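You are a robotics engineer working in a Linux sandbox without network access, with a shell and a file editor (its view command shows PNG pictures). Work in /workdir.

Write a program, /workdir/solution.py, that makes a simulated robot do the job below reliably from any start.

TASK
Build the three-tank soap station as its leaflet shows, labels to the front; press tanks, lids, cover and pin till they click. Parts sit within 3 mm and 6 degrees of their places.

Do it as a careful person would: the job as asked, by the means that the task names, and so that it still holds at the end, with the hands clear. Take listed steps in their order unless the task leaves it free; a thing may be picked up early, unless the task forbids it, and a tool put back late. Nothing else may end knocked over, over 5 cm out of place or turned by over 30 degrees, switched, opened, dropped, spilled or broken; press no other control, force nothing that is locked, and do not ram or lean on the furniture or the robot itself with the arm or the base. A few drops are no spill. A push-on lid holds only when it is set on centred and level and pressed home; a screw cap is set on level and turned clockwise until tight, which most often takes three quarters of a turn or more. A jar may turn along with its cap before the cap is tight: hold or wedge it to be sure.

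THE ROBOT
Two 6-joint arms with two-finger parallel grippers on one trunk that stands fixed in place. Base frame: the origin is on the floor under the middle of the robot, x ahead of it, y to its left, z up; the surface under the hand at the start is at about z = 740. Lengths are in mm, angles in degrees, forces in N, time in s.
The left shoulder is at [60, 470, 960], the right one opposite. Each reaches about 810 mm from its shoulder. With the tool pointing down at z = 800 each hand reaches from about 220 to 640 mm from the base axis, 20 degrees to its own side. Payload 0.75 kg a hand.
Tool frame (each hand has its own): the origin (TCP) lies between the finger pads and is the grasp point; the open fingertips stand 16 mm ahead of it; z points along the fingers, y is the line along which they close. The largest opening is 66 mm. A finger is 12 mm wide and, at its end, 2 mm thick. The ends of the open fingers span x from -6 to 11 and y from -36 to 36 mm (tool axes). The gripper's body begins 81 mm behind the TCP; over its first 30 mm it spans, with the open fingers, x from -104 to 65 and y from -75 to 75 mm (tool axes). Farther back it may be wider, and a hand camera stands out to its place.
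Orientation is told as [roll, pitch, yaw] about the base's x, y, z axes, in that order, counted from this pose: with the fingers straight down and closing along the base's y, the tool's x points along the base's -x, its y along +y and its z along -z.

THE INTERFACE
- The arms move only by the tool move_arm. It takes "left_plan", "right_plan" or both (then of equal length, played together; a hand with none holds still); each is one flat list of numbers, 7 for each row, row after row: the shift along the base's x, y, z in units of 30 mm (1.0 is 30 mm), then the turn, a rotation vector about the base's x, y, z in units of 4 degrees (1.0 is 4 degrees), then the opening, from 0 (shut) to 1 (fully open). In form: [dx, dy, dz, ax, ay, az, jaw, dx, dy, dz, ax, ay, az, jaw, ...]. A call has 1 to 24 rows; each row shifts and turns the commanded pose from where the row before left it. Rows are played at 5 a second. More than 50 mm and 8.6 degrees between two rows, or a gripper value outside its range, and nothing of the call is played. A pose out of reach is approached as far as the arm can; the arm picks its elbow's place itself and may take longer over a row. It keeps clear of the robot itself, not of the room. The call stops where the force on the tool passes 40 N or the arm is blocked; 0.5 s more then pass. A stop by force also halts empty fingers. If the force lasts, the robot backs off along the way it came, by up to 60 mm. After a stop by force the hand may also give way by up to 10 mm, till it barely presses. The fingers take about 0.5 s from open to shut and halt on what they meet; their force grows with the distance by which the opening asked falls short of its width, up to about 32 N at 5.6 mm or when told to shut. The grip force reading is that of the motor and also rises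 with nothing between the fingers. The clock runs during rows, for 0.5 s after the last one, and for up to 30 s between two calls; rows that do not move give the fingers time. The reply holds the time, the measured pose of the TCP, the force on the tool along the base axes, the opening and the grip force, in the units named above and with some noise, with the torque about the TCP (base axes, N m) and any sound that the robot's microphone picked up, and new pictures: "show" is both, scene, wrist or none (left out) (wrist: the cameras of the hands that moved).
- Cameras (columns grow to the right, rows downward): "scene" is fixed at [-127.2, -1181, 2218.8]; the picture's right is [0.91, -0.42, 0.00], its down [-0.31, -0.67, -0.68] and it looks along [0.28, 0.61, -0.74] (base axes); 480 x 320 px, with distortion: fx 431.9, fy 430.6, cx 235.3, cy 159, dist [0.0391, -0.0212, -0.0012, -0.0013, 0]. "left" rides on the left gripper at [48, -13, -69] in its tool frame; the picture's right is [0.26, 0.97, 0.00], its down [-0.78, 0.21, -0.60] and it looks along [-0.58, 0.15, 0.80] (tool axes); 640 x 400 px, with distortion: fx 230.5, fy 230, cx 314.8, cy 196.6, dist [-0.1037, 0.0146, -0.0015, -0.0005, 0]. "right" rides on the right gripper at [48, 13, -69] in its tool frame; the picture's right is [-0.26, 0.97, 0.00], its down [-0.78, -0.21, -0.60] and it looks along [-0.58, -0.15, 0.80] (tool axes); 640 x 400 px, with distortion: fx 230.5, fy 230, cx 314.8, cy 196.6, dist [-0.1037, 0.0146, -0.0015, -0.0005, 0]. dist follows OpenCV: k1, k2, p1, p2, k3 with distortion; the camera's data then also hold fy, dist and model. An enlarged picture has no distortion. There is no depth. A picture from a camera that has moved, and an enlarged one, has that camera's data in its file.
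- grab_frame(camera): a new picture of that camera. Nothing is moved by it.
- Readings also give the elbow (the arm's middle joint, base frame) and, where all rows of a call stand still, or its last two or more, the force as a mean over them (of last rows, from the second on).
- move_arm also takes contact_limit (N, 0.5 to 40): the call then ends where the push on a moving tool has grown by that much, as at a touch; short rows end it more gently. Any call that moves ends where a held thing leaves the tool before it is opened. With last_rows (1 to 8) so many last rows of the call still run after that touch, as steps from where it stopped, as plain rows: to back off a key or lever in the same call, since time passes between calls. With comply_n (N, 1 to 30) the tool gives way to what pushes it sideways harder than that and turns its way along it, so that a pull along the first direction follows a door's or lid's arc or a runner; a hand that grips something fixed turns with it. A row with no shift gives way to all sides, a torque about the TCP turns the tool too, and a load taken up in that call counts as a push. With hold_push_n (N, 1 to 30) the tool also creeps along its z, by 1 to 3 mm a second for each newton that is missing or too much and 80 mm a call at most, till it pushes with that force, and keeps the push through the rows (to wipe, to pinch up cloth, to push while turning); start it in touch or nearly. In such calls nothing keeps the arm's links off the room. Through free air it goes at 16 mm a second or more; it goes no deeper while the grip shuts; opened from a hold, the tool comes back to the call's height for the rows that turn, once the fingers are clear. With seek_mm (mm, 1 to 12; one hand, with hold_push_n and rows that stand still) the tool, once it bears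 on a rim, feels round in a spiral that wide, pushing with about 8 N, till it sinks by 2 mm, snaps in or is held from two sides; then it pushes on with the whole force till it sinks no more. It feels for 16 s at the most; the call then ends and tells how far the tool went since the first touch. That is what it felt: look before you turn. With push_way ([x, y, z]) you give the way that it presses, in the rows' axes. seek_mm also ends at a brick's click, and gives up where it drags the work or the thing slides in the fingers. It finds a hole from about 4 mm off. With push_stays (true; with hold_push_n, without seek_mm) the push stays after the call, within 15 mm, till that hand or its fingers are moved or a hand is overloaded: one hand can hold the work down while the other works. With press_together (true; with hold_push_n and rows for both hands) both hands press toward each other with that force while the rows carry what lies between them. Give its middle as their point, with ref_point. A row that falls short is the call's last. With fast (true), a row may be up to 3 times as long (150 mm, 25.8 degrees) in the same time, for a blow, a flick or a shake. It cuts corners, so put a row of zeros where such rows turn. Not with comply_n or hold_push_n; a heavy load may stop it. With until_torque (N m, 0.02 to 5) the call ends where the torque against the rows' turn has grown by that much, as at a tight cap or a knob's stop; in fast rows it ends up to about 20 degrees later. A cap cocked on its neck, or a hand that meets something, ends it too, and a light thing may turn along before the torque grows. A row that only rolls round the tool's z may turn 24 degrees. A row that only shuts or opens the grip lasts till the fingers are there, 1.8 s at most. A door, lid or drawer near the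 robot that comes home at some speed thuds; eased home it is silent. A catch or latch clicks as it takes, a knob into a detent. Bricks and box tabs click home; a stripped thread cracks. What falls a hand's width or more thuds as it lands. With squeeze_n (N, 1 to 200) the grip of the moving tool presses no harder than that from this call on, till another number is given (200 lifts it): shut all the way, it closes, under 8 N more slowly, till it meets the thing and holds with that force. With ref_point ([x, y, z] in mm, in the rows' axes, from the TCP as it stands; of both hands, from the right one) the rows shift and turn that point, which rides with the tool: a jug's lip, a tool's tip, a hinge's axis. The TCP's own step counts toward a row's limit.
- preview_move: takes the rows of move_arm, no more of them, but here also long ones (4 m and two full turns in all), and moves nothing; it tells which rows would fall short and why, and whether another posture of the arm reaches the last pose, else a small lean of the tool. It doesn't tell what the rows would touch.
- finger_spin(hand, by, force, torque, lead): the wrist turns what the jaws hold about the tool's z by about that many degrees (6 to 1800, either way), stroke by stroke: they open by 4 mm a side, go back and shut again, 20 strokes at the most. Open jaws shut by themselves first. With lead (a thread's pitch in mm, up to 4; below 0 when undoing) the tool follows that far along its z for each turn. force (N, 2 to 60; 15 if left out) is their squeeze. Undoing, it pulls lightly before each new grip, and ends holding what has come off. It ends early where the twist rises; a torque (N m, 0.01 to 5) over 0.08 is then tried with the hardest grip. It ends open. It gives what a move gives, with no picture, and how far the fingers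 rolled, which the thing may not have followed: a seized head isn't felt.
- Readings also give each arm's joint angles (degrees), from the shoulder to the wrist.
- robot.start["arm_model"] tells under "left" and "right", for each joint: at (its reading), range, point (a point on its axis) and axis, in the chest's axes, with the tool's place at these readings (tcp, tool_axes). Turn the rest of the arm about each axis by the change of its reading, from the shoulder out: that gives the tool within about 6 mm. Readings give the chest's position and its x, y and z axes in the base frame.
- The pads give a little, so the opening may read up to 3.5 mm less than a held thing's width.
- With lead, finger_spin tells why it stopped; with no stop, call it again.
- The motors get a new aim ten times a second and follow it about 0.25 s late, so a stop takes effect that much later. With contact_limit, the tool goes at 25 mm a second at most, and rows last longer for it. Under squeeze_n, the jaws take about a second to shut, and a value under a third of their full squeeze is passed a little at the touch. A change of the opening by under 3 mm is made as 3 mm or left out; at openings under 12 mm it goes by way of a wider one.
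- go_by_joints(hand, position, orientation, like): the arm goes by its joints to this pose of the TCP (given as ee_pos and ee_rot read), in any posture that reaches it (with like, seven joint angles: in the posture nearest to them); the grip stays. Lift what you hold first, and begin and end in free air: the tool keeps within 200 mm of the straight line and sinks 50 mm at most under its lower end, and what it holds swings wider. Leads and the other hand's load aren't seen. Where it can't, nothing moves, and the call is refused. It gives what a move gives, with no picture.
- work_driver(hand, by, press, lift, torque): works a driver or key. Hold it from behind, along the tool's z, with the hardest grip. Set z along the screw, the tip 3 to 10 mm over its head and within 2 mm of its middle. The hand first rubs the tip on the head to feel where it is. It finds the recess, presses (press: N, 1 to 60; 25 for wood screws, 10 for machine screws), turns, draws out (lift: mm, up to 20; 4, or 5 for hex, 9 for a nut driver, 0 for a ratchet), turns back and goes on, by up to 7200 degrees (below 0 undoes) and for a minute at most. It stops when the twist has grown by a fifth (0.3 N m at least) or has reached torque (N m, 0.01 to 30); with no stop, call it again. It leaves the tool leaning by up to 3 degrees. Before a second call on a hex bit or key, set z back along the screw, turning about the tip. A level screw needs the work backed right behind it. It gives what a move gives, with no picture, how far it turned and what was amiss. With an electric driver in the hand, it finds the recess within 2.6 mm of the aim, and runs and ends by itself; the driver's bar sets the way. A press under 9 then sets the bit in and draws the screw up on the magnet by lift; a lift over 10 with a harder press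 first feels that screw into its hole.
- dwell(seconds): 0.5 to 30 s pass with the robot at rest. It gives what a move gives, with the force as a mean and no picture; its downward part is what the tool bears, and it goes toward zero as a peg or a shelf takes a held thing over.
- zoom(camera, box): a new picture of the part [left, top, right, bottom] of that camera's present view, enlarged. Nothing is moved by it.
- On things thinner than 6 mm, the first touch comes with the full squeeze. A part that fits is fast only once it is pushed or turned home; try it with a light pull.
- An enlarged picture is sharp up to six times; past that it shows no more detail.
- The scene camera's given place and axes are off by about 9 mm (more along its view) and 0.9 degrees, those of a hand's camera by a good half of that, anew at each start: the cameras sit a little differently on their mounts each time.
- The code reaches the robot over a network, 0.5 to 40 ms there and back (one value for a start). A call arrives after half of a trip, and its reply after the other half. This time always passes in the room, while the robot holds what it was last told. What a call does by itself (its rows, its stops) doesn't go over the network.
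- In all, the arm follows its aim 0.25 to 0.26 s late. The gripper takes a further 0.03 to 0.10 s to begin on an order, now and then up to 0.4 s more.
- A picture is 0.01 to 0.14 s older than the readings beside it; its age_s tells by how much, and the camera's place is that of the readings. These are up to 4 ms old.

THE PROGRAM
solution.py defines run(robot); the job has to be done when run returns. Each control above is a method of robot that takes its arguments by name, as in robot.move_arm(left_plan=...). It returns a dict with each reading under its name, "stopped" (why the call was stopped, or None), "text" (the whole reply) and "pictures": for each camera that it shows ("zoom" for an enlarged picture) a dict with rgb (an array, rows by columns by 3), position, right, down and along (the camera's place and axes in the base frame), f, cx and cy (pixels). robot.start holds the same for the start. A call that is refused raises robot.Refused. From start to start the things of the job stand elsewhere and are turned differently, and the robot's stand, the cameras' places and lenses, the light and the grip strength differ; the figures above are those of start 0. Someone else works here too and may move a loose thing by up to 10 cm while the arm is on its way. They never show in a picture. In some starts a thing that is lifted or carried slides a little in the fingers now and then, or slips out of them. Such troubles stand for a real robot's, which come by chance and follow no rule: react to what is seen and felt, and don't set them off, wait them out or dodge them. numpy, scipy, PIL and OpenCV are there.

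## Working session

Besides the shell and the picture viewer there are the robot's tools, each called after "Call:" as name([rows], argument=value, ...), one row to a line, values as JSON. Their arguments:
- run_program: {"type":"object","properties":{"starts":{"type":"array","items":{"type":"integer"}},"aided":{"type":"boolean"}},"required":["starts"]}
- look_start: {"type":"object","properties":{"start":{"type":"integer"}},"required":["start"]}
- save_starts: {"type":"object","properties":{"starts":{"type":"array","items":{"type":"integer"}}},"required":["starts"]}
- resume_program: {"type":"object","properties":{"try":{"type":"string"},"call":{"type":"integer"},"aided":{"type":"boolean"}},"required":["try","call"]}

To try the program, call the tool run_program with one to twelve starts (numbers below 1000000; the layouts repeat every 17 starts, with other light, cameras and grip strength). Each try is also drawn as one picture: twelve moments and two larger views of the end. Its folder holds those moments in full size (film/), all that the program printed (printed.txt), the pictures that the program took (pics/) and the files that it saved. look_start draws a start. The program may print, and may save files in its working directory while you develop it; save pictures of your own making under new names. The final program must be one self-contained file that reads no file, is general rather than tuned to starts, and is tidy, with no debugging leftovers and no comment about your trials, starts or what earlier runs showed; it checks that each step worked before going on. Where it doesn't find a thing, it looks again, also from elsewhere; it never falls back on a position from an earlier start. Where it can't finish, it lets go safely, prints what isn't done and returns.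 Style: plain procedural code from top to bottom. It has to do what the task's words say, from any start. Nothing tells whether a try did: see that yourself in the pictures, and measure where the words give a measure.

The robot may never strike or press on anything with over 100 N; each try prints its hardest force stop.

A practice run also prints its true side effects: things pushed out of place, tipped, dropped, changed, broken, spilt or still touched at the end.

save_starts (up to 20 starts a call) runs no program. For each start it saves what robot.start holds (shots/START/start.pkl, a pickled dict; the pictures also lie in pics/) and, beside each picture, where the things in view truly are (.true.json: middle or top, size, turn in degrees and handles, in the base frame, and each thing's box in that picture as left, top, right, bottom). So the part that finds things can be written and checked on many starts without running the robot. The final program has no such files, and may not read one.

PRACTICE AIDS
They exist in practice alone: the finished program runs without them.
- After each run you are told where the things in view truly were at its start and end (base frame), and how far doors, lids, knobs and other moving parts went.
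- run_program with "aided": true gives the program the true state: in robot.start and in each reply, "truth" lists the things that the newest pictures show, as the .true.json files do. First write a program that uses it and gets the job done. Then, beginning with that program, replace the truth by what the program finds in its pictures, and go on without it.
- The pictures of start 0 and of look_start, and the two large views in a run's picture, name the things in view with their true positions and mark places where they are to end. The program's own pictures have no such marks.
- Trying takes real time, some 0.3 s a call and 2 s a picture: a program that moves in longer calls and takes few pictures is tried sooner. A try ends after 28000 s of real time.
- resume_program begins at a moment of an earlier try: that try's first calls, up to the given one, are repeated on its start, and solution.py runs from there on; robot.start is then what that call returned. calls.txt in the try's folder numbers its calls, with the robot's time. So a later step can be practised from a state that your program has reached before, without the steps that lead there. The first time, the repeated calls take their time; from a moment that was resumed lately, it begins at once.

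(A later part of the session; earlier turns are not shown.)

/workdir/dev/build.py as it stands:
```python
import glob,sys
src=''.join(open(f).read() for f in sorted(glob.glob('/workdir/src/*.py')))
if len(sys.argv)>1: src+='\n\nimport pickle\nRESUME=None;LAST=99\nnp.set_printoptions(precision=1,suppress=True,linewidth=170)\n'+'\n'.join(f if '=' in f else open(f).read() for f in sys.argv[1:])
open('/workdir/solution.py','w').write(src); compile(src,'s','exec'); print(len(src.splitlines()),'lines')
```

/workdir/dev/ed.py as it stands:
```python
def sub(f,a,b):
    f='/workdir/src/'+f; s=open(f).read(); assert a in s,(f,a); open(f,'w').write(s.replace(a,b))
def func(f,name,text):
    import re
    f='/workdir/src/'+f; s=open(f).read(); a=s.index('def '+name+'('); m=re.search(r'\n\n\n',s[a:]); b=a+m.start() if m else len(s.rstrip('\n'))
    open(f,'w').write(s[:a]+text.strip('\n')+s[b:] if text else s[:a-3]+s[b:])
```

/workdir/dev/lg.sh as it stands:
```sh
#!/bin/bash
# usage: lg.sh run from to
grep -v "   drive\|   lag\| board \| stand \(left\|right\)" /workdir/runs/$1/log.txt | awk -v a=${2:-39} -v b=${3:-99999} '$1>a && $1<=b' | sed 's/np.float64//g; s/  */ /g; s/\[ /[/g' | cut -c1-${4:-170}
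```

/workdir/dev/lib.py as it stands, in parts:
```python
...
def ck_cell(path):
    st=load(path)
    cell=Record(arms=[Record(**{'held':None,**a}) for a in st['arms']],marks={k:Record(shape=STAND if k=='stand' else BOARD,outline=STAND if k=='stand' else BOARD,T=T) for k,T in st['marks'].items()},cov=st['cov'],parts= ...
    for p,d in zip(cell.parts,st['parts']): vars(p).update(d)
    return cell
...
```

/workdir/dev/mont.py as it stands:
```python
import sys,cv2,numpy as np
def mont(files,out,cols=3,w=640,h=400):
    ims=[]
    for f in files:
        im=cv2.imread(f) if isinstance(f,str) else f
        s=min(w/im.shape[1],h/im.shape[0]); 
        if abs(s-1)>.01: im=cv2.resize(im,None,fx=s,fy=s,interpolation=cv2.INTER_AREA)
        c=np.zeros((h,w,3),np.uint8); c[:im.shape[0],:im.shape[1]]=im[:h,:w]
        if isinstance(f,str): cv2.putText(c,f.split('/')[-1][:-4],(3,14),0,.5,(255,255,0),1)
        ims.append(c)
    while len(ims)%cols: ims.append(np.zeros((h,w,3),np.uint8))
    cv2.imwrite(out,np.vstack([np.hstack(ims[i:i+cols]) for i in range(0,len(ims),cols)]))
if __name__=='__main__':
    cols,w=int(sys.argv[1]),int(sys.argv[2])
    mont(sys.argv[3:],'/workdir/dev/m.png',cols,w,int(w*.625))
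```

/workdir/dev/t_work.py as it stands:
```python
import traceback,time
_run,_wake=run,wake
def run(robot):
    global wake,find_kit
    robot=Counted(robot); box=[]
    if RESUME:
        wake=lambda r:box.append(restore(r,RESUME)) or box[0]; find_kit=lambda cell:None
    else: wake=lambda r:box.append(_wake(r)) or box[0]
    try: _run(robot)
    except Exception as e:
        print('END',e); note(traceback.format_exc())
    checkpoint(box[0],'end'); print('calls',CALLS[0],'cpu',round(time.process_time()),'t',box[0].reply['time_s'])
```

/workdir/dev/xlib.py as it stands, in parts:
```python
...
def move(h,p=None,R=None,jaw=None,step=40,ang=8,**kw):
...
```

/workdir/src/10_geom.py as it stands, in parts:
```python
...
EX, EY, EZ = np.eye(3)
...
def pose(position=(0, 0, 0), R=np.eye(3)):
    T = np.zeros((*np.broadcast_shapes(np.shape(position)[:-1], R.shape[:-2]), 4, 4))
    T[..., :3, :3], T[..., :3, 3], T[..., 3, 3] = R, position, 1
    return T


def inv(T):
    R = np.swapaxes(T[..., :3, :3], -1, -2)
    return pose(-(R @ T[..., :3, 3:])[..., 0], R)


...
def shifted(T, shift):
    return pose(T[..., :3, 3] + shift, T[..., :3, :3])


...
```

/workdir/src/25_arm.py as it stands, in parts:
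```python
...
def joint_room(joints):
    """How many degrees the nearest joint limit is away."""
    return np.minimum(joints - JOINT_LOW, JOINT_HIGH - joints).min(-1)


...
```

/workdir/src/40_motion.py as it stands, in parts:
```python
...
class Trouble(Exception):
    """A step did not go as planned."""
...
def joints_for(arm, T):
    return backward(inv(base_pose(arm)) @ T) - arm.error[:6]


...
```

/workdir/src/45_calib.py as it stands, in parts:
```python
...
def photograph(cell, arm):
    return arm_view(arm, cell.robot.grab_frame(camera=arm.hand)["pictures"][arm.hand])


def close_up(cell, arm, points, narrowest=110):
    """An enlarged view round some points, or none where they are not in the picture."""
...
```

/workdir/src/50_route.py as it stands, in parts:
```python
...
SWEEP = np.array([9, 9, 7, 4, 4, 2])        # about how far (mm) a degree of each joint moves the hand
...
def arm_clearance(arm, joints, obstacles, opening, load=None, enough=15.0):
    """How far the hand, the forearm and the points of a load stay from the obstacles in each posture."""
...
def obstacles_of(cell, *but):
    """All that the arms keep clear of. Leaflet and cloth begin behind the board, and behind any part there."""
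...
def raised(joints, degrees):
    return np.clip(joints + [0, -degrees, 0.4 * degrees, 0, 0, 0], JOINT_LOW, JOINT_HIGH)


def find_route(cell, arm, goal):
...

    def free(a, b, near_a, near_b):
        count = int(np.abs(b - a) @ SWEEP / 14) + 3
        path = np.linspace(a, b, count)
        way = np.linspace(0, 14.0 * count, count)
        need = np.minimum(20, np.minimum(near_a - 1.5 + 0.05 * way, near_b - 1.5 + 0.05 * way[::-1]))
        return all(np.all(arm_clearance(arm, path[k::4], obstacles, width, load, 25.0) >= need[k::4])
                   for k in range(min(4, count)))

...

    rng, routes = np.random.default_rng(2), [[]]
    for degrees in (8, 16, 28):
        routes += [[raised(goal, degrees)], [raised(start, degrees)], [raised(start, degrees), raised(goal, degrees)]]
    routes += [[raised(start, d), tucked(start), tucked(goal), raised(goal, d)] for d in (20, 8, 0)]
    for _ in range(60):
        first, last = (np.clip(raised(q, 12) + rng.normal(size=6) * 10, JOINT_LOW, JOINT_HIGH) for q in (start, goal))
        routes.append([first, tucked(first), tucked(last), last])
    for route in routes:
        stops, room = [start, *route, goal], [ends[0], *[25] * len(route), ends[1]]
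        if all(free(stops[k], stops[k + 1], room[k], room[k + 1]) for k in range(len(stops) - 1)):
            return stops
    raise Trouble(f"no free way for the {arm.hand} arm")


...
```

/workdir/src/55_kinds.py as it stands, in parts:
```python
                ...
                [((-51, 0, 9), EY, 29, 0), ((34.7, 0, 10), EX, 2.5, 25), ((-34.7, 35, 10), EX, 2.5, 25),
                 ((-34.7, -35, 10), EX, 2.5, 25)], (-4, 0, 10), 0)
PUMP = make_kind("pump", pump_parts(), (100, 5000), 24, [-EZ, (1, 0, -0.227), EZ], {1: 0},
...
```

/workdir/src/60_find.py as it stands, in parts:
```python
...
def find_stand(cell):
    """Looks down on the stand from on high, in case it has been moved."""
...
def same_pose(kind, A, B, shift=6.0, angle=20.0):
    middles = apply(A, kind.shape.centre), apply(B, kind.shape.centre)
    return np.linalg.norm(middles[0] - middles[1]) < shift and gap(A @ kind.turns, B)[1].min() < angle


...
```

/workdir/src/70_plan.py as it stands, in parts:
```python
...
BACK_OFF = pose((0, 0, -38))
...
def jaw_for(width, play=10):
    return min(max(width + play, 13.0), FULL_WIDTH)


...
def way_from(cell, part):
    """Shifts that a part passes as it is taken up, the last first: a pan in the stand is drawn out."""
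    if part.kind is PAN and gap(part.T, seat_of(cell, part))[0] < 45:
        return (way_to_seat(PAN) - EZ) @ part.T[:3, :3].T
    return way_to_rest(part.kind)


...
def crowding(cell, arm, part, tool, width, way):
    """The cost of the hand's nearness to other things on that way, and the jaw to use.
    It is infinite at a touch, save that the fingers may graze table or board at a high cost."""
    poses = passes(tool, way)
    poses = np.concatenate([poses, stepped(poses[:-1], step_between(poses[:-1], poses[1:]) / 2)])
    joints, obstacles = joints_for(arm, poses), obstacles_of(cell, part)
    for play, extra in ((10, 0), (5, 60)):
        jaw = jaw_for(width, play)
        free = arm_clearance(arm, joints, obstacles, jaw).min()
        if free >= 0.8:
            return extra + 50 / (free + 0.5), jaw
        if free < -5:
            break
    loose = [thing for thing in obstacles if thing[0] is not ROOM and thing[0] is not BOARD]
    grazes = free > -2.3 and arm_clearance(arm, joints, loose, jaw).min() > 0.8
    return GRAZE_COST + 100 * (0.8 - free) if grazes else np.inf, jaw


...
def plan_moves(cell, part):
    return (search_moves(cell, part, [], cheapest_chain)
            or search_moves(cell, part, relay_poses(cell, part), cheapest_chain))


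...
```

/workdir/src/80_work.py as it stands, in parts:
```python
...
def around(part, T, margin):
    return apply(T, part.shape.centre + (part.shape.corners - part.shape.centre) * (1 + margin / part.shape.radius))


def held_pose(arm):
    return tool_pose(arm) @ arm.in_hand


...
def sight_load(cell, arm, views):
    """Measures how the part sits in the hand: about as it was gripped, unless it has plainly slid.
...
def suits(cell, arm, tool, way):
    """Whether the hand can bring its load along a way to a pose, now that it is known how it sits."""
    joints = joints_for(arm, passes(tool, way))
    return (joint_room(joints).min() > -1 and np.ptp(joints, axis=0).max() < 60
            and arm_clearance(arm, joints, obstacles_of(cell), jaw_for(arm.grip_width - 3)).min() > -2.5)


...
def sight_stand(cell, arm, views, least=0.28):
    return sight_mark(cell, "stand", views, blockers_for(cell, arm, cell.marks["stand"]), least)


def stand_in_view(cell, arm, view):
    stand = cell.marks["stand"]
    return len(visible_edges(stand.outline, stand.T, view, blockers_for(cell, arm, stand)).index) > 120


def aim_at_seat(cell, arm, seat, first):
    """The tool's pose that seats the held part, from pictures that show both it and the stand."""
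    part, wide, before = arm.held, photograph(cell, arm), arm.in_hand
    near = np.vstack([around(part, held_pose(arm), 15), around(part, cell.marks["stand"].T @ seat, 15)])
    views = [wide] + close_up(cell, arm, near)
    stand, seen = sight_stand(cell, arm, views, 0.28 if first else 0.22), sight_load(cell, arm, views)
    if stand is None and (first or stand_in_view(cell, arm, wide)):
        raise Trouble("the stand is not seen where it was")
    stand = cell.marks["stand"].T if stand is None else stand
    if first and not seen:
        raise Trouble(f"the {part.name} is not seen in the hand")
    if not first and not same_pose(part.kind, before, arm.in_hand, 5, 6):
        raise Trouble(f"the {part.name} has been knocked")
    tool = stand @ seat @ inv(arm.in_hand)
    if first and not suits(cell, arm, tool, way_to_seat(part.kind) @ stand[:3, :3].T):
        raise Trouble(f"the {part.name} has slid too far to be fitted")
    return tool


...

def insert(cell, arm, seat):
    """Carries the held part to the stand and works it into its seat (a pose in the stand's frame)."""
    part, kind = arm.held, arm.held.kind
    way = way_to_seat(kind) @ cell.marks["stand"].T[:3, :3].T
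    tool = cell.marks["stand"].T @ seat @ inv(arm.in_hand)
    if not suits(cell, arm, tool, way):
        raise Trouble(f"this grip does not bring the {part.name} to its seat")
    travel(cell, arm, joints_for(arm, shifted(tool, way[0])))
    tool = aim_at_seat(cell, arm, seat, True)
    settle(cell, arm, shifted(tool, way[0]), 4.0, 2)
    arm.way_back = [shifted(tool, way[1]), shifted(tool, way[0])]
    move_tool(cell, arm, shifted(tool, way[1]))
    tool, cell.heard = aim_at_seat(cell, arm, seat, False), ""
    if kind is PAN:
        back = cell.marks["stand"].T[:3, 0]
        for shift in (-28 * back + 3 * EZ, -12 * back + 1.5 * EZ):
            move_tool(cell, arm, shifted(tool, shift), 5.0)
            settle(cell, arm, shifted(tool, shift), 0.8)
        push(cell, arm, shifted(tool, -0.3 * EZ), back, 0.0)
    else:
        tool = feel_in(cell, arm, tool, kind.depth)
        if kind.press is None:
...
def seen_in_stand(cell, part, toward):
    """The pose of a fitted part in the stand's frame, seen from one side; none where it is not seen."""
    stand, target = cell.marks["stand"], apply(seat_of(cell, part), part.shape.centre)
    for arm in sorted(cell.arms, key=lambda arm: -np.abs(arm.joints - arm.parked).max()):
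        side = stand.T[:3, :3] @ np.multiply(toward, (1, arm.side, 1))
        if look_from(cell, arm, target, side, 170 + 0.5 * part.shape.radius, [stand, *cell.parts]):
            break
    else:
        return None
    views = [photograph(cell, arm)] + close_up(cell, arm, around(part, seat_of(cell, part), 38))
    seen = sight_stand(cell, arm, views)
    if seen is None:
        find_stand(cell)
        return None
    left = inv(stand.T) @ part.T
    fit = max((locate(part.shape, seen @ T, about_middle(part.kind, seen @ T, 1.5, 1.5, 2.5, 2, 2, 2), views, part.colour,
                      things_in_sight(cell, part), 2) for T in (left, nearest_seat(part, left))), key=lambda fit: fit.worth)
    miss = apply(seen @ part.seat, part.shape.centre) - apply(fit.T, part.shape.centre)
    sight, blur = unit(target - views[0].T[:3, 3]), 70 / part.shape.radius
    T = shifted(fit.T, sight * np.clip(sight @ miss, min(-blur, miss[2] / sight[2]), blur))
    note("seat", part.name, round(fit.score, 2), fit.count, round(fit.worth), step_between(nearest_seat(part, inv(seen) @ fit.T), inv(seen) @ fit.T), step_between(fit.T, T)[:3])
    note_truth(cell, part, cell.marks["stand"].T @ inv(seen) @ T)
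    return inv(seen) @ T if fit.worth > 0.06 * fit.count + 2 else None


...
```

```bash
cd /workdir; dev/lg.sh 025_start3 520 800 130 | grep -v "   drive" | awk '$1<600 || $1>680' | cut -c1-120 | head -120
```

```text
523 load gel tank 0.44 840 [-0.2 -1.7 0.5 0.9 0.1 0.5] 0.44 [-0.2 -1.8 0.5 1. 0.1 0.5] 
523 truth gel tank [0.2 1.2 -1.6] tilt 0.3 0 yaw -0.3 off [-6.4 -2.6 0. ]
526 load gel tank 0.45 840 [-0.1 -1.5 0.5 0.8 0.1 0.5] 0.45 [-0.2 -1.6 0.5 0.9 0.1 0.5] 
526 truth gel tank [-0.4 0.9 -1.3] tilt 0.3 0 yaw -0.1 off [-6.3 -2.4 0. ]
528 above [-0.4 -0.4 0.3 -0.1 0.2 0. ]
529 push 1.5 [-1.5 -3.6 -8.7 -1.1 -0.2 0.8] [5.3 3.2 14.6] 45.1
530 push 4.0 [-1.5 -3.7 -8.7 -1. 0.1 0.8] [8.3 7.2 12. ] 45.1
532 above [0.2 0.1 -0.6 -0.4 -0.1 0. ]
533 push 1.5 [-1.4 -4.1 -8.6 -1. -0.1 0.8] [6. 3.8 14. ] 45.1
534 push 4.0 [-1.2 -4. -8.7 -1.1 -0. 0.9] [5.4 7.2 10.1] 45.1
535 above [-0. 0.3 -0.4 0.2 -0.2 -0.1]
536 push 1.5 [-1. -3.1 -9.1 -1.2 -0.1 0.7] [5.4 2.4 13.6] 45.1
537 push 4.0 [-1. -3.2 -8.8 -1.1 -0.2 0.7] [4. 1.6 16.3] 45.1
541 above [0.1 -0.1 -0.5 0. 0.1 -0.1]
542 push 1.5 [-1.5 -2.7 -9. -1. -0.2 0.7] [2.7 1.5 10. ] 45.1
543 push 4.0 [-1.8 -3.2 -8.6 -1.2 -0.1 0.9] [1.2 0.9 15.9] 45.1
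546 above [0.4 0. 0.2 -0. -0.1 0. ]
547 push 1.5 [-1.1 -3.3 -8.3 -1.2 -0.1 0.8] [6.1 3.4 15.1] 45.1
548 push 4.0 [-1.1 -3.1 -8. -1.2 -0.3 1.1] [1.1 2.7 13.4] 45.1
552 above [1.1 -0.5 1.1 0.1 -0.3 -0.3]
553 push 1.5 [-0.8 -2. -10.4 -1.2 -0.1 0.6] [4. 1.2 12.6] 45.1
554 push 4.0 [-0.9 -2.3 -9.9 -1.3 -0.3 0.9] [5.4 3.3 18.2] 45.1
557 above [-0.1 -0. 0.2 0.1 0.2 0.1]
558 push 1.5 [-0.3 -2.4 -8.8 -1.2 -0.6 0.7] [5.4 3.5 14.6] 45.1
559 push 4.0 [-0.6 -2.7 -8.5 -1.2 -0.5 0.9] [6.1 4.6 16.7] 45.1
563 above [0.9 0.2 0.2 0.1 -0.2 0. ]
564 push 1.5 [-0.6 -2.2 -8.4 -0.8 0.7 -0.5] [2.5 1.7 13.1] 45.1
565 push 4.0 [-0.8 -2.5 -7.8 -0.8 1. -0.6] [2.8 1.7 16.2] 45.1
569 above [1.2 -1.2 1.1 0.2 -0.2 -0.1]
570 push 1.5 [-1.9 -2.6 -9.7 -1.3 0. 1.1] [0.8 -0.8 12.3] 45.1
571 push 4.0 [-1.7 -2.3 -9.5 -1.2 -0.1 1.2] [1.7 3.2 13.2] 44.8
573 above [-0.2 0.3 -0.2 0. -0. 0.1]
574 push 1.5 [-0.6 -1.6 -7.9 -0.6 0.8 -0.6] [2.5 1.7 10.5] 45.1
575 push 4.0 [-0.9 -2.2 -7.1 -0.8 1.2 -0.6] [-1. 0.2 13.8] 45.1
583 find stand 0.43 0.43 1759 [1.2 -0.2 -0.2 -0.2 -0.1 -0.3]
588 load gel tank 0.43 840 [-0.2 -1.4 0.5 0.8 0.1 0.4] 0.43 [-0.2 -1.5 0.5 0.9 0.1 0.4] 
588 truth gel tank [0.2 0.6 -1. ] tilt 0.5 0 yaw 0.1 off [-5.9 -2.4 0. ]
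591 load gel tank 0.46 840 [-0.2 -1.2 0.5 0.7 0.1 0.4] 0.46 [-0.2 -1.3 0.5 0.7 0.1 0.4] 
591 truth gel tank [-0.1 0.5 -1.3] tilt 0.5 0 yaw -0.7 off [-5.9 -2.3 0. ]
593 above [0.4 -0.3 0.1 -0.1 0.1 -0.1]
594 push 1.5 [-0.7 -3.4 -8.9 -1.2 -0.2 0.8] [1.3 1.6 13.4] 45.1
595 push 4.0 [-0.7 -3.4 -8.7 -1.2 -0.2 0.8] [9.4 7.3 17.5] 44.8
597 above [0.1 -0. 0.3 0. -0. 0.1]
598 push 1.5 [-0.7 -3. -9. -1.1 -0.3 0.7] [5.5 2. 13.4] 45.1
599 push 4.0 [-1. -3.3 -8.8 -1.2 -0.2 0.9] [5.9 3.8 19.1] 45.1
683 inspect gel tank 2 0.44 396 396 321 0
683 plan gel tank [('right', (46.0), 140, 0)]
689 take gel tank 0.43 565 [0.1 -0.7 -0.3 0.1 0.1 0.2]
689 truth gel tank [0.3 0.2 -0.3] tilt 0.2 0 yaw -0.3 off [-6. -1.3 0. ]
694 at grip [-0.4 0.5 0.4 0. -0.1 0.2]
695 width 44.8 46.0
696 push 1.0 [-0.6 0.2 0.5 0.2 0.1 0.1] [0.5 1.1 -2.9] 44.8
698 load gel tank 0.48 420 [-0.4 -0.8 -0.5 0.2 -0.1 0.3] 0.48 [-0.4 -0.8 -0.5 0.2 -0.1 0.4] 
698 truth gel tank [0.7 0. 0.3] tilt 0.5 0 yaw -0.4 off [-6. -1.3 0. ]
704 load gel tank 0.38 840 [1.5 -0.5 1. 0.2 1.5 0.2] 0.44 [3.9 -0.5 3.3 0.1 3.6 0.2] SLID
704 truth gel tank [-0.2 0.5 -0.7] tilt 3.7 4 yaw -0.6 off [-5.9 -1.3 0. ]
707 load gel tank 0.44 840 [0.1 0.2 -0. -0.1 0. -0. ] 0.44 [0.1 0.2 -0. -0.1 0. -0. ] 
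707 truth gel tank [0.5 -0. -1.2] tilt 0.7 1 yaw -0.5 off [-5.9 -1.3 0. ]
709 above [0.6 -0. -0.5 0.1 -0. -0. ]
710 push 1.5 [-0.4 -2.5 -5.3 -1. -0.3 1. ] [6.5 1.7 14.3] 44.8
711 push 4.0 [-0.3 -2.4 -5.2 -0.9 -0.3 0.9] [3.2 2.6 13.3] 44.8
713 above [-0.3 0.6 -0.4 0.1 0. -0. ]
714 push 1.5 [0.4 -2.5 -5. -0.7 -0.2 0.2] [5.2 3. 13. ] 44.8
715 push 4.0 [0.3 -2.4 -4.9 -0.8 0. 0.5] [7.3 5.9 17. ] 44.8
717 above [-0.3 -0.1 0.6 -0. -0.2 0.1]
718 push 1.5 [0.2 -2.7 -5.4 -0.7 -0.4 0.5] [5.5 3.7 12.4] 44.8
719 push 4.0 [0.1 -2.7 -5.3 -0.7 -0.3 0.5] [9.2 8.3 11.4] 44.8
723 above [0.1 -0.5 -4. -0.2 0. -0.2]
724 push 1.5 [-0.4 -2.4 -4.9 -0.8 0.1 0.5] [7.4 4.8 12.4] 44.8
725 push 4.0 [-0.2 -2.2 -4.7 -0.8 0.1 0.6] [-1.4 2.6 9.4] 45.1
726 above [-0.5 0.1 0.1 0. 0. 0.1]
727 push 1.5 [0.1 -1.8 -4.4 -0.4 -0.2 0.1] [4.7 1.9 13.8] 45.1
728 push 4.0 [0.2 -1.6 -4.9 -0.5 -0. 0.4] [10.1 9.2 4.3] 44.8
732 above [-0.3 -0.9 -1. -0.3 0.1 -0.1]
733 push 1.5 [-0.8 -2.9 -5.7 -1. -0.3 1.1] [7. 4.9 13.6] 44.8
734 push 4.0 [-0.7 -2.8 -5.6 -1. -0.3 1.1] [5.6 4.3 15. ] 44.8
736 above [-0.1 0.4 -0.6 0. 0.1 -0. ]
737 push 1.5 [0.2 -2.3 -5. -1. -0.4 0.8] [4.7 1.9 14.8] 44.8
738 push 4.0 [0.3 -2.1 -4.9 -0.9 -0.4 0.8] [2.7 2.8 12.1] 44.8
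742 above [0.2 0.2 -0.3 0.1 -0. -0. ]
743 push 1.5 [-0.7 -3. -4.8 -1. 0.8 -0.4] [6. 4.1 14. ] 44.8
744 push 4.0 [-0.6 -2.8 -4.4 -0.8 1. -0.4] [-1.6 1.1 12.7] 45.1
745 above [0.5 -0. -0.1 0.1 -0.1 0. ]
746 push 1.5 [-0.9 -2.5 -5.9 -1.1 -0.3 1. ] [8.9 3.8 15.3] 44.8
747 push 4.0 [-0.9 -2.4 -5.7 -1.1 -0.3 1.1] [10.4 6.7 15.9] 44.8
750 above [-0.3 0.4 -0.1 0. -0. 0. ]
751 push 1.5 [-0.7 -2.2 -4.3 -0.7 0.7 -0.4] [8.1 4.4 14.6] 44.8
752 push 4.0 [-0.5 -2. -4.2 -0.7 0.8 -0.5] [-2.3 0.8 11.5] 45.1
759 find stand 0.44 0.44 1845 [0.7 -1.1 -0.6 -0.2 -0.1 -0.5]
764 load gel tank 0.42 840 [2.5 0.1 2.4 -0. 2.2 -0. ] 0.42 [2.6 0.1 2.5 -0. 2.3 -0. ] 
764 truth gel tank [0.3 0.9 -1.4] tilt 2.3 2 yaw -0.2 off [-5.8 -1.9 0. ]
767 load gel tank 0.44 840 [2.6 0.2 2.4 -0.1 2.2 -0.1] 0.44 [2.6 0.2 2.5 -0.1 2.3 -0.1] 
767 truth gel tank [-0.1 0.8 -0.8] tilt 0.5 0 yaw 0.3 off [-5.7 -1.7 0. ]
771 above [-0.9 -0.4 -1.3 -0.3 0.3 0.1]
772 push 1.5 [-0.4 -2.3 -3.5 -0.4 -0. 0.2] [8.6 5.6 7.8] 44.8
773 push 2.0 [-0.9 -2.4 -11.6 -1.2 0.2 1. ] [5.9 2.3 17.5] 44.8
774 push 5 [-0.1 -2.5 -1.7 -0.5 0.1 0.3] [-5.4 -1.3 5.7] 44.8
775 push 10 [-0.2 -2.2 -1.7 -0.3 0. 0.6] [8.1 6.6 19.1] 44.8
776 push 15 [0.6 -2. -1.4 0. -0.3 0.8] [5.1 4.4 15. ] 44.8
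777 push 20 [-0.2 -2. -2.1 -0. -0.2 1. ] [11. 8.7 25.5] 44.8
778 push 24 [0.3 -1.8 -1.4 -0.1 -0.7 1.5] [-0.6 3.8 25.3] 44.8
779 HEARD ['stops so far: 1, the hardest at 44 N', 'stopped in row 3 (right hand): the force on the tool passed its limi
782 push 5 [-0.5 -2.7 -2.2 -0.5 0.2 1.1] [6.2 6. 8.2] 44.8
783 push 10 [-0.4 -2.9 -1.8 -0.3 0.5 0.8] [-4.3 0.2 13.7] 44.8
784 push 15 [-0.1 -2.9 -1.9 -0.3 0.3 0.7] [0.3 2.4 13.7] 44.8
785 push 20 [-0.3 -2.9 -1.9 -0.3 0.3 1. ] [12.7 10.4 25.8] 44.8
786 push 24 [1.1 -2.8 -1.3 -0.1 -0.2 1.3] [-0.9 2.6 22.7] 44.8
787 push 27 [0.6 -2.8 -1.8 -0.1 -0.2 1.3] [3.8 3.9 30.8] 44.8
788 push 30 [-0. -2.8 -2. -0.1 -0.3 1.6] [10. 7.1 35.7] 44.8
789 HEARD ['stops so far: 2, the hardest at 44 N', 'stopped in row 1 (right hand): the force on the tool passed its limi
790 TROUBLE the right arm stopped: stopped in row 1 (right hand): the force on the tool passed its limit at 40 N (the re
796 load gel tank 0.5 420 [0.9 -0.1 1.2 0.1 0.8 0. ] 0.5 [0.9 -0.2 1.3 0.1 0.9 -0. ] 
796 truth gel tank [-1.3 0. -0.1] tilt 1.4 1 yaw -0.2 off [-4.9 -0.8 0. ]
798 push 1.0 [-0.1 -1.9 -1. 0. 0.1 -0.2] [-2.9 -5.6 1.9] 44.8
798 put [0.2 1.9 -0.5 -0. -0.1 0.2]
```

View /workdir/runs/025_start3/film.png

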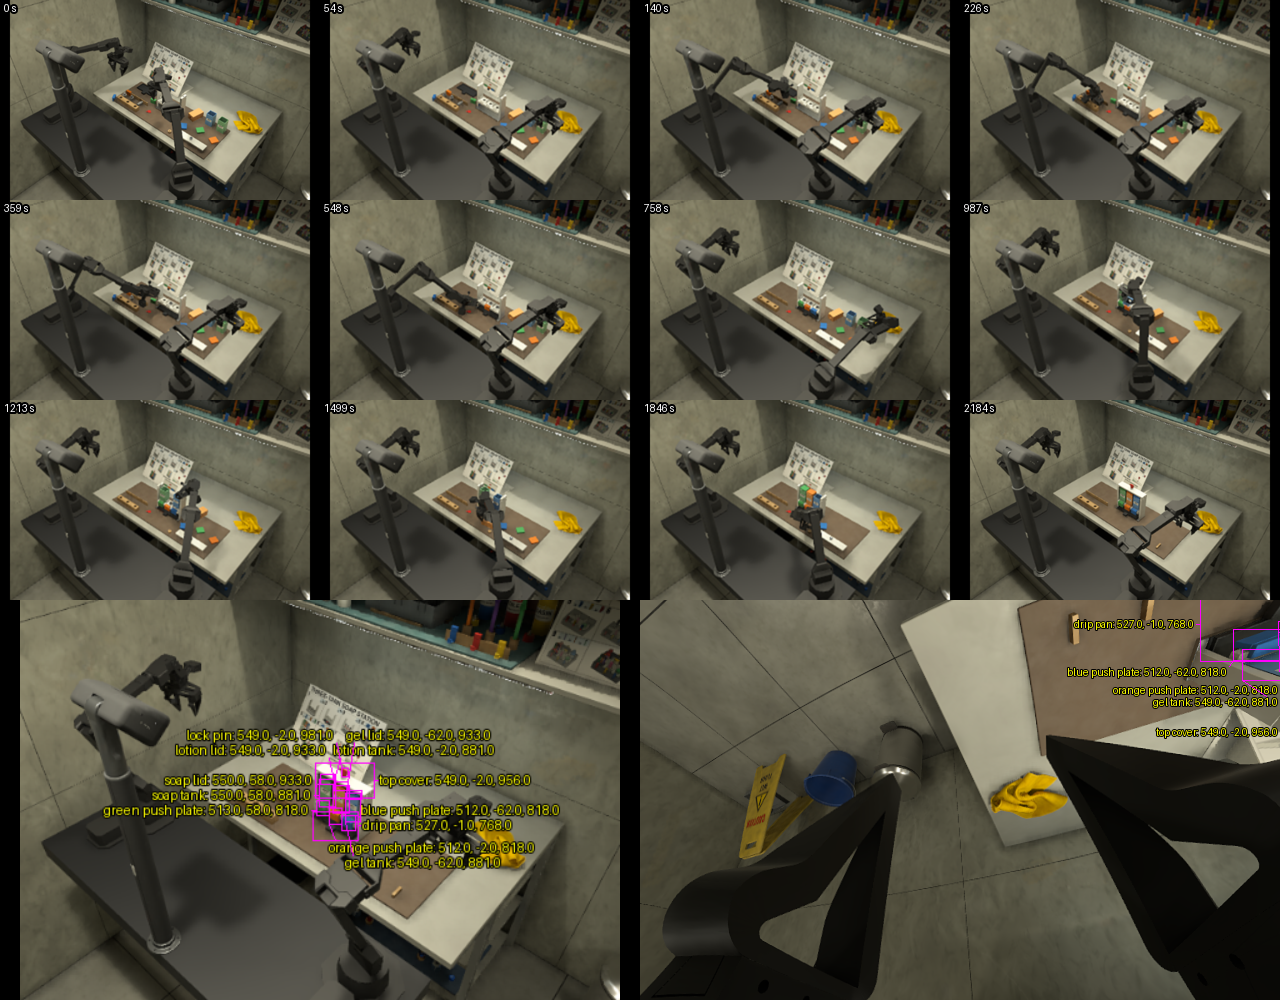

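```bash
cd /workdir; export OMP_NUM_THREADS=1 OPENBLAS_NUM_THREADS=1; cat > dev/t1.py <<'EOF'
exec(open('/workdir/dev/lib.py').read())
cell=ck_cell('runs/025_start3/ck_0666.pkl')
p=[p for p in cell.parts if p.name=='gel tank'][0]; p.shunned=[]
m=plan_moves(cell,p)[0]; tool=m.end@m.grip; print(m.grip)
for dz in (0,8,17,24):
    j=joints_for(m.arm,shifted(tool,dz*EZ)[None]); print(dz,[arm_clearance(m.arm,j,obstacles_of(cell,p),w).round(1) for w in (56,44.8)])
EOF
python3 dev/t1.py; grep -n "TROUBLE" runs/025_start16/log.txt runs/025_start4/log.txt; grep -h "stand \(left\|right\)" runs/025_start*/log.txt | awk '$4>0 && $4<0.36' | cut -c1-100 | head -30
```

```text
[[-0.    1.    0.    0.  ]
 [ 0.77  0.    0.64 -9.37]
 [ 0.64  0.   -0.77 92.5 ]
 [ 0.    0.    0.    1.  ]]
0 [array([4.2]), array([-1.2])]
8 [array([4.2]), array([-1.2])]
17 [array([4.2]), array([-1.2])]
24 [array([4.2]), array([2.3])]
runs/025_start16/log.txt:196:98 TROUBLE the stand is not seen where it was
runs/025_start16/log.txt:902:557 TROUBLE something has been moved
runs/025_start4/log.txt:884:537 TROUBLE the green push plate does not lie as it did
runs/025_start4/log.txt:988:603 TROUBLE no free way for the right arm
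runs/025_start4/log.txt:1007:615 TROUBLE something has been moved
625 stand right 0.34 797 [-0.1 -0.2 -0.2  0.  -0.  -0. ] [0.8 0.6 0.8 0.1 0.1 0.1]
19 stand right 0.35 15 [-0.1 -1.9 -3.9 -0.4  0.  -0.1] [1.4 1.3 1.9 0.2 0.2 0.2]
111 stand left 0.29 23 [ 0.  -0.2  0.2 -0.   0.  -0.1] [0.6 0.5 0.6 0.1 0.1 0.1]
920 stand right 0.33 90 [-0.4  0.6 -0.8 -0.  -0.   0. ] [0.6 0.5 0.6 0.1 0.1 0.1]
1187 stand right 0.34 46 [ 0.2  0.5  0.5  0.  -0.1  0.1] [0.6 0.5 0.6 0.1 0.1 0.1]
299 stand left 0.35 59 [-1.  -0.1  0.5 -0.   0.   0.2] [0.8 0.8 0.8 0.1 0.1 0.2]
313 stand left 0.34 46 [-1.5 -0.8 -0.4 -0.   0.   0.1] [0.7 0.8 0.7 0.1 0.1 0.2]
396 stand left 0.33 39 [-0.1 -0.9  0.2 -0.  -0.   0. ] [0.7 0.8 0.7 0.1 0.1 0.2]
450 stand left 0.32 103 [-0.6 -1.8  1.4 -0.1 -0.1  0.1] [0.7 0.8 0.7 0.1 0.1 0.2]
464 stand left 0.32 947 [ 0.4 -0.5  1.2 -0.1 -0.   0.1] [0.9 0.7 0.9 0.1 0.1 0.1]
468 stand left 0.35 389 [-0.6  0.1 -0.1  0.   0.   0. ] [0.8 0.7 0.7 0.1 0.1 0.1]
497 stand left 0.28 34 [ 0.4 -1.3 -0.1 -0.1 -0.  -0. ] [0.6 0.6 0.6 0.1 0.1 0.1]
874 stand right 0.27 110 [-0.9 -0.  -0.8 -0.   0.   0. ] [0.5 0.5 0.5 0.1 0.1 0.1]
```

```bash
cd /workdir; f() { awk -v a=$2 -v b=$3 '$1>=a && $1<=b' runs/$1/log.txt | grep -v "   drive\|   lag\|truth" | sed 's/np.float64//g; s/  */ /g; s/\[ /[/g' | cut -c1-130; }; f 025_start16 62 125; echo; f 025_start4 575 615
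```

```text
63 inspect drip pan 2 0.54 246 393 115 0
63 plan drip pan [('left', (29.0), 150, 0)]
69 stand left 0.49 73 [0.3 -0.5 -0.2 0. 0. 0. ] [0.6 0.5 0.8 0.1 0.1 0.1]
69 board left 0.76 111 [0.4 -0. 0.4 -0.1 -0.1 0. ] [0.5 0.5 0.6 0.1 0.1 0.1]
70 take drip pan 0.51 744 [0.7 0.3 -2.7 0.3 -0.8 0.3]
76 at grip [1.5 -1. 1.5 -0.1 -0.3 -0.1]
77 width 29.0 29.0
78 push 1.0 [2. -1.4 4.2 -0.8 -0.7 0.3] [3.3 -2. -4.1] 29.0
79 push 1.0 [2.5 -2.5 4.4 -0.9 -0.5 0.1] [3.3 -2.7 -4.3] 29.0
80 push 3.0 [0.9 -1.1 1. -0.3 -0.1 -0.1] [0.8 -1. -4.6] 29.0
82 load drip pan 0.44 796 [-0.5 -0.3 -1.5 -0.2 0.2 -0.7] 0.44 [-0.5 -0.3 -1.3 -0.3 -0. -0.8] 
87 stand left 0.83 26 [-0.9 -0. -0.8 0. 0.1 -0. ] [0.7 0.6 0.7 0.1 0.1 0.1]
87 load drip pan 0.46 1474 [-0.6 -0.3 -1.4 -0.3 -0.1 -0.7] 0.46 [-0.6 -0.4 -1.4 -0.3 -0.3 -0.8] 
92 board right 0.62 450 [0.7 1. 2.1 0.2 -0.1 0.1] [0.8 0.7 0.7 0.1 0.1 0.1]
92 find stand 0.5 0.5 1477 [0.4 1.8 -0.1 0. -0.1 -0.1]
92 stand right 0.5 1478 [-0.1 -0. -0.1 -0. -0. 0. ] [2.1 2.1 0.6 0.1 0.1 0.7]
98 stand left 0.66 30 [-1.3 -1.4 -0.3 -0. 0. -0.1] [0.9 0.9 0.7 0.1 0.1 0.2]
98 load drip pan 0.46 1476 [-0.8 -0.2 -1.2 -0.3 -0.2 -0.6] 0.46 [-0.8 -0.3 -1.2 -0.4 -0.4 -0.7] 
98 TROUBLE the stand is not seen where it was
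102 stand left 0.0 0 [0. 0. 0. 0. 0. 0.] [0.8 0.8 0.7 0.1 0.1 0.2]
102 board left 0.66 93 [0.5 0.1 0.3 -0. 0. 0. ] [0.7 0.6 0.8 0.1 0.1 0.1]
102 load drip pan 0.52 677 [-0.8 -0.3 -1.2 -0.3 -0.2 -0.6] 0.38 [-0.8 0.2 -1.6 0.9 5.2 0.1] 
107 push 1.0 [0.1 -1. 0.4 -0.1 -0.1 -0.2] [-4.4 3.7 3.1] 29.0
107 put [-0.3 1.2 -1.9 0.1 0.1 0.2]
111 CHECKPOINT drip pan
119 inspect drip pan 2 0.49 215 365 68 0
119 plan drip pan [('left', (29.0), 140, 0)]
123 stand left 0.0 0 [0. 0. 0. 0. 0. 0.] [0.8 0.8 0.6 0.1 0.1 0.2]
123 board left 0.75 78 [0.2 0. -0.8 -0.1 0.1 -0. ] [0.6 0.5 0.7 0.1 0.1 0.1]
124 take drip pan 0.57 690 [2.4 1.4 -0.8 0.4 -0.2 0.3]

576 stand right 0.52 1265 [-0.2 -0.8 -1. -0.1 0. 0.1] [0.5 0.6 0.5 0.1 0.1 0.1]
576 load green push plate 0.46 317 [1. 0.1 -0.1 0.1 0. -0.2] 0.46 [1.1 0.1 -0.2 0.2 0.1 -0.4] 
579 stand right 0.42 1294 [0.2 -0.1 -0.2 -0.1 -0. 0. ] [0.4 0.5 0.5 0.1 0.1 0.1]
579 load green push plate 0.53 322 [1.1 -0.2 -0.1 0.1 -0. -0.2] 0.54 [1.1 -0.2 -0.1 0.1 -0.1 -0.3] 
581 above [-0.1 -0.4 -0.5 -0.2 0.2 0.1]
582 push 1.5 [-0.3 -0.2 -0.7 0.1 0.2 -0.1] [1.4 -2.9 3.2] 43.2
583 push 1.0 [-0.5 -0.4 -0.2 0.2 0. 0. ] [-2. -4.4 3.5] 43.2
584 push 2.0 [-0.4 -0.3 -0.2 -0.1 0.2 0. ] [7.3 9.8 -5.2] 43.2
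593 stand right 0.53 1609 [-0.2 -0.3 0.2 0. 0. -0.1] [1.1 1.1 0.5 0.1 0.1 0.4]
593 seat green push plate 0.54 396 135 [2.3 -0.3 -0.7 0.3 -4.4 0.6] [-0.9 -0.2 0.7]
593 CHECKPOINT lotion tank
602 inspect lotion tank 2 0.49 437 437 403 90
602 plan lotion tank [('right', (52.0), 150, 0), ('right', (46.0), 150, 0)]
603 TROUBLE no free way for the right arm
603 CHECKPOINT soap tank
611 inspect soap tank 2 0.53 564 744 584 0
611 plan soap tank [('right', (46.0), 150, 0)]
615 stand right 0.0 0 [0. 0. 0. 0. 0. 0.] [0.8 0.8 0.7 0.1 0.1 0.2]
615 board right 0.63 118 [2.4 -0.3 1. -0. -0.2 0. ] [0.9 0.7 0.8 0.1 0.1 0.1]
615 vanished lotion lid
615 TROUBLE something has been moved
615 CHECKPOINT gel tank
```

```bash
cd /workdir; export OMP_NUM_THREADS=1 OPENBLAS_NUM_THREADS=1; cat > dev/t1.py <<'EOF'
exec(open('/workdir/dev/lib.py').read())
cell=ck_cell('runs/025_start4/ck_0603.pkl')
p=[p for p in cell.parts if p.name=='lotion tank'][0]; g=p.shunned[0][1]; arm=cell.arms[1]
print(g, arm.joints, arm.width)
_,op=crowding(cell,arm,p,p.T@g,52,way_from(cell,p)); print(_,op)
goal=joints_for(arm,p.T@g@BACK_OFF); print(goal)
ob=obstacles_of(cell)
for w in (66,round(op)):
  print(arm_clearance(arm,np.array([arm.joints,goal]),ob,w,None,25.))
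  for d in (8,16,28): print(arm_clearance(arm,np.linspace(goal,raised(goal,d),12),ob,w,None,25.).round(1))
  for T in (shifted(p.T@g@BACK_OFF,60*EZ),p.T@g@BACK_OFF@pose((0,0,-60))): print('cart',arm_clearance(arm,np.linspace(goal,joints_for(arm,T),12),ob,w,None,25.).round(1))
EOF
python3 dev/t1.py
```

```text
[[-0.87  0.   -0.5   8.1 ]
 [ 0.    1.    0.    0.  ]
 [ 0.5   0.   -0.87 63.03]
 [ 0.    0.    0.    1.  ]] [   2.87   38.77   70.08   25.29   71.48 -110.47] 61.9
9.043460683341777 62
[   7.34   33.05  125.23  144.15   39.23 -166.04]
[24.03  7.  ]
[ 7.   6.9  6.8  6.8  7.8 12.5 16.1 16.4 16.8 17.2 18.5 18.9]
[ 7.   6.8  7.8 16.1 16.8 18.5 19.2 19.8 21.9 25.  25.  25. ]
[ 7.   6.8 16.4 18.7 19.8 25.  25.  25.  25.  25.  25.  25. ]
cart [ 7.   6.8  6.7  6.6 10.9 14.4 14.4 14.4 16.8 17.3 17.9 17.6]
cart [ 7.   6.6  6.2  5.9  5.8  9.  12.9 16.7 20.6 23.4 25.  25. ]
[24.03  5.  ]
[ 5.   4.9  4.8  4.8  7.8 12.5 17.1 17.5 17.9 18.3 19.5 19.9]
[ 5.   4.8  7.8 17.1 17.9 19.5 20.4 21.1 22.1 25.  25.  25. ]
[ 5.   5.5 17.5 19.7 21.1 25.  25.  25.  25.  25.  25.  25. ]
cart [ 5.   4.8  4.7  5.5 10.9 15.5 15.5 15.5 16.8 18.3 19.6 19.3]
cart [ 5.   4.6  4.2  3.9  4.7  9.  12.9 16.7 20.6 23.4 25.  25. ]
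```

```bash
cd /workdir; cat > dev/e1.py <<'EOF'
exec(open('/workdir/dev/ed.py').read())
sub('50_route.py','''    def free(a, b, near_a, near_b):
        count = int(np.abs(b - a) @ SWEEP / 14) + 3
        path = np.linspace(a, b, count)
        way = np.linspace(0, 14.0 * count, count)
        need = np.minimum(20, np.minimum(near_a - 1.5 + 0.05 * way, near_b - 1.5 + 0.05 * way[::-1]))
''','''    def free(a, b, near_a, near_b, widening):
        length = np.abs(b - a) @ SWEEP
        count = int(length / 14) + 3
        path, extra = np.linspace(a, b, count), np.linspace(-1.5, widening * length - 1.5, count)
        need = np.minimum(20, np.minimum(near_a + extra, near_b + extra[::-1]))
''')
sub('50_route.py',"    for route in routes:\n","    for widening, route in itertools.product((0.06, 0.02, 0), routes):\n")
sub('50_route.py',"room[k], room[k + 1]) for","room[k], room[k + 1], widening) for")
sub('70_plan.py','''    joints, obstacles = joints_for(arm, poses), obstacles_of(cell, part)
    for play, extra in ((10, 0), (5, 60)):
        jaw = jaw_for(width, play)
        free = arm_clearance(arm, joints, obstacles, jaw).min()
''','''    joints, obstacles, shut = joints_for(arm, poses), obstacles_of(cell, part), np.inf
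    for play, extra in ((10, 0), (5, 60)):
        jaw = jaw_for(width, play)
        free = arm_clearance(arm, joints, obstacles, jaw).min()
        if free > -5 and shut == np.inf:
            shut = arm_clearance(arm, joints, obstacles, max(width - 1, 0)).min()
        free = min(free, shut)
''')
sub('70_plan.py','''    grazes = free > -2.3 and arm_clearance(arm, joints, loose, jaw).min() > 0.8
''','''    grazes = free > -2.3 and all(arm_clearance(arm, joints, loose, w).min() > 0.8 for w in (jaw, max(width - 1, 0)))
''')
sub('80_work.py','''    return (joint_room(joints).min() > -1 and np.ptp(joints, axis=0).max() < 60
            and arm_clearance(arm, joints, obstacles_of(cell), jaw_for(arm.grip_width - 3)).min() > -2.5)''','''    free = min(arm_clearance(arm, joints, obstacles_of(cell), jaw).min() for jaw in (arm.width, jaw_for(arm.grip_width - 3)))
    return joint_room(joints).min() > -1 and np.ptp(joints, axis=0).max() < 60 and free > -1.5''')
func('80_work.py','aim_at_seat','''
def aim_at_seat(cell, arm, seat, stand_known):
    """The tool's pose that seats the held part, from pictures of it and of the stand.
    A stand whose place is known may be hidden."""
    part, wide = arm.held, photograph(cell, arm)
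    near = np.vstack([around(part, held_pose(arm), 15), around(part, cell.marks["stand"].T @ seat, 15)])
    views = [wide] + close_up(cell, arm, near)
    stand = sight_stand(cell, arm, views, 0.22 if stand_known else 0.28)
    if stand is None and (not stand_known or stand_in_view(cell, arm, wide)):
        raise Trouble("the stand is not seen where it was")
    if not sight_load(cell, arm, views) and not stand_known:
        raise Trouble(f"the {part.name} is not seen in the hand")
    return (cell.marks["stand"].T if stand is None else stand) @ seat @ inv(arm.in_hand)
''')
sub('80_work.py','''def insert(cell, arm, seat):''','''def insert(cell, arm, seat, stand_known=False):''')
sub('80_work.py','''    tool = aim_at_seat(cell, arm, seat, True)
''','''    tool, before = aim_at_seat(cell, arm, seat, stand_known), arm.in_hand
    if not suits(cell, arm, tool, way):
        raise Trouble(f"the {part.name} has slid too far to be fitted")
''')
sub('80_work.py','''    tool, cell.heard = aim_at_seat(cell, arm, seat, False), ""
''','''    tool, cell.heard = aim_at_seat(cell, arm, seat, True), ""
    if not same_pose(kind, before, arm.in_hand, 5, 6):
        raise Trouble(f"the {part.name} has been knocked")
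''')
sub('80_work.py','''            find_stand(cell)
            insert(cell, move.arm, seat)''','''            find_stand(cell)
            insert(cell, move.arm, seat, True)''')
sub('55_kinds.py',"(-4, 0, 10), 0)","(-4.6, 0, 10), 0)")
EOF
python3 dev/e1.py; grep -n "jaw_for(arm.grip_width\|lru_cache" src/*; dev/lg.sh 025_start6 60 125 140
```

```text
src/50_route.py:22:@functools.lru_cache(maxsize=64)
src/80_work.py:100:    set_jaw(cell, arm, jaw_for(arm.grip_width - 3))
src/80_work.py:107:    free = min(arm_clearance(arm, joints, obstacles_of(cell), jaw).min() for jaw in (arm.width, jaw_for(arm.grip_width - 3)))
67 inspect gel lid 2 0.47 135 135 66 0
67 clear gel lid True [383.1 -350.9 750. ]
71 vanished gel lid
71 TROUBLE something has been moved
71 CHECKPOINT drip pan
82 gel lid [336.7 -167.2 756. ] 2656 0.44 55 239 0
90 inspect drip pan 2 0.44 170 320 149 1
90 plan drip pan [('left', (29.0), 180, 0), ('right', (29.0), 170, 0)]
96 take drip pan 0.46 588 [-2.6 -0.2 -1.4 0.1 0.5 -0.9]
96 truth drip pan [1.9 -7.4 -1.5] tilt 0.5 0 yaw -0.4 off 0
105 at grip [-0.1 -0.4 -0.3 -0.2 0.1 0.3]
106 width 29.1 29.0
107 push 1.0 [0. 0.3 1.7 0.1 -0. -0.1] [4.2 -2.2 -4.4] 29.1
109 load drip pan 0.45 418 [0.1 -0.4 -0.2 -0.2 -0. 0.2] 0.44 [0.1 -0.5 -0.3 -0.4 0.1 0.1] 
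109 truth drip pan [1.5 -6.8 -1.5] tilt 0.6 0 yaw 0.2 off 0
113 load drip pan 0.45 444 [0.3 -0.1 -0.2 -0. 0.1 0.4] 0.45 [-2.9 -3. -11.5 -0.5 24.3 -0.2] 
113 truth drip pan [2.8 -4.2 -0.9] tilt 0.5 1 yaw -0.5 off 0
118 push 1.0 [-0.6 0.7 -0.3 0.2 0.1 -0. ] [-1.1 -1. 3.5] 29.1
118 put [0.6 -0.8 -1.1 -0.2 -0.1 0. ]
122 plan drip pan [('right', (29.0), 170, 0)]
```

View /workdir/start0/pics/000_scene.png

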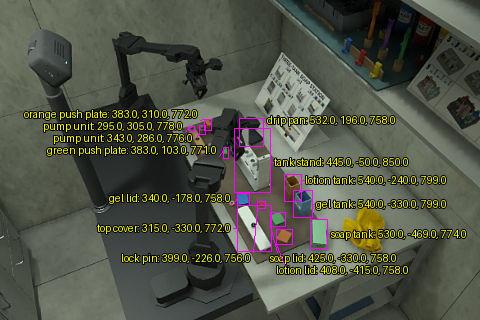

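```bash
cd /workdir; sed -i 's/(-4.6, 0, 10), 0)/(-4, 0, 10), 0)/' src/55_kinds.py; python3 dev/build.py dev/dbg.py dev/t_work.py
```

```text
2432 lines
```

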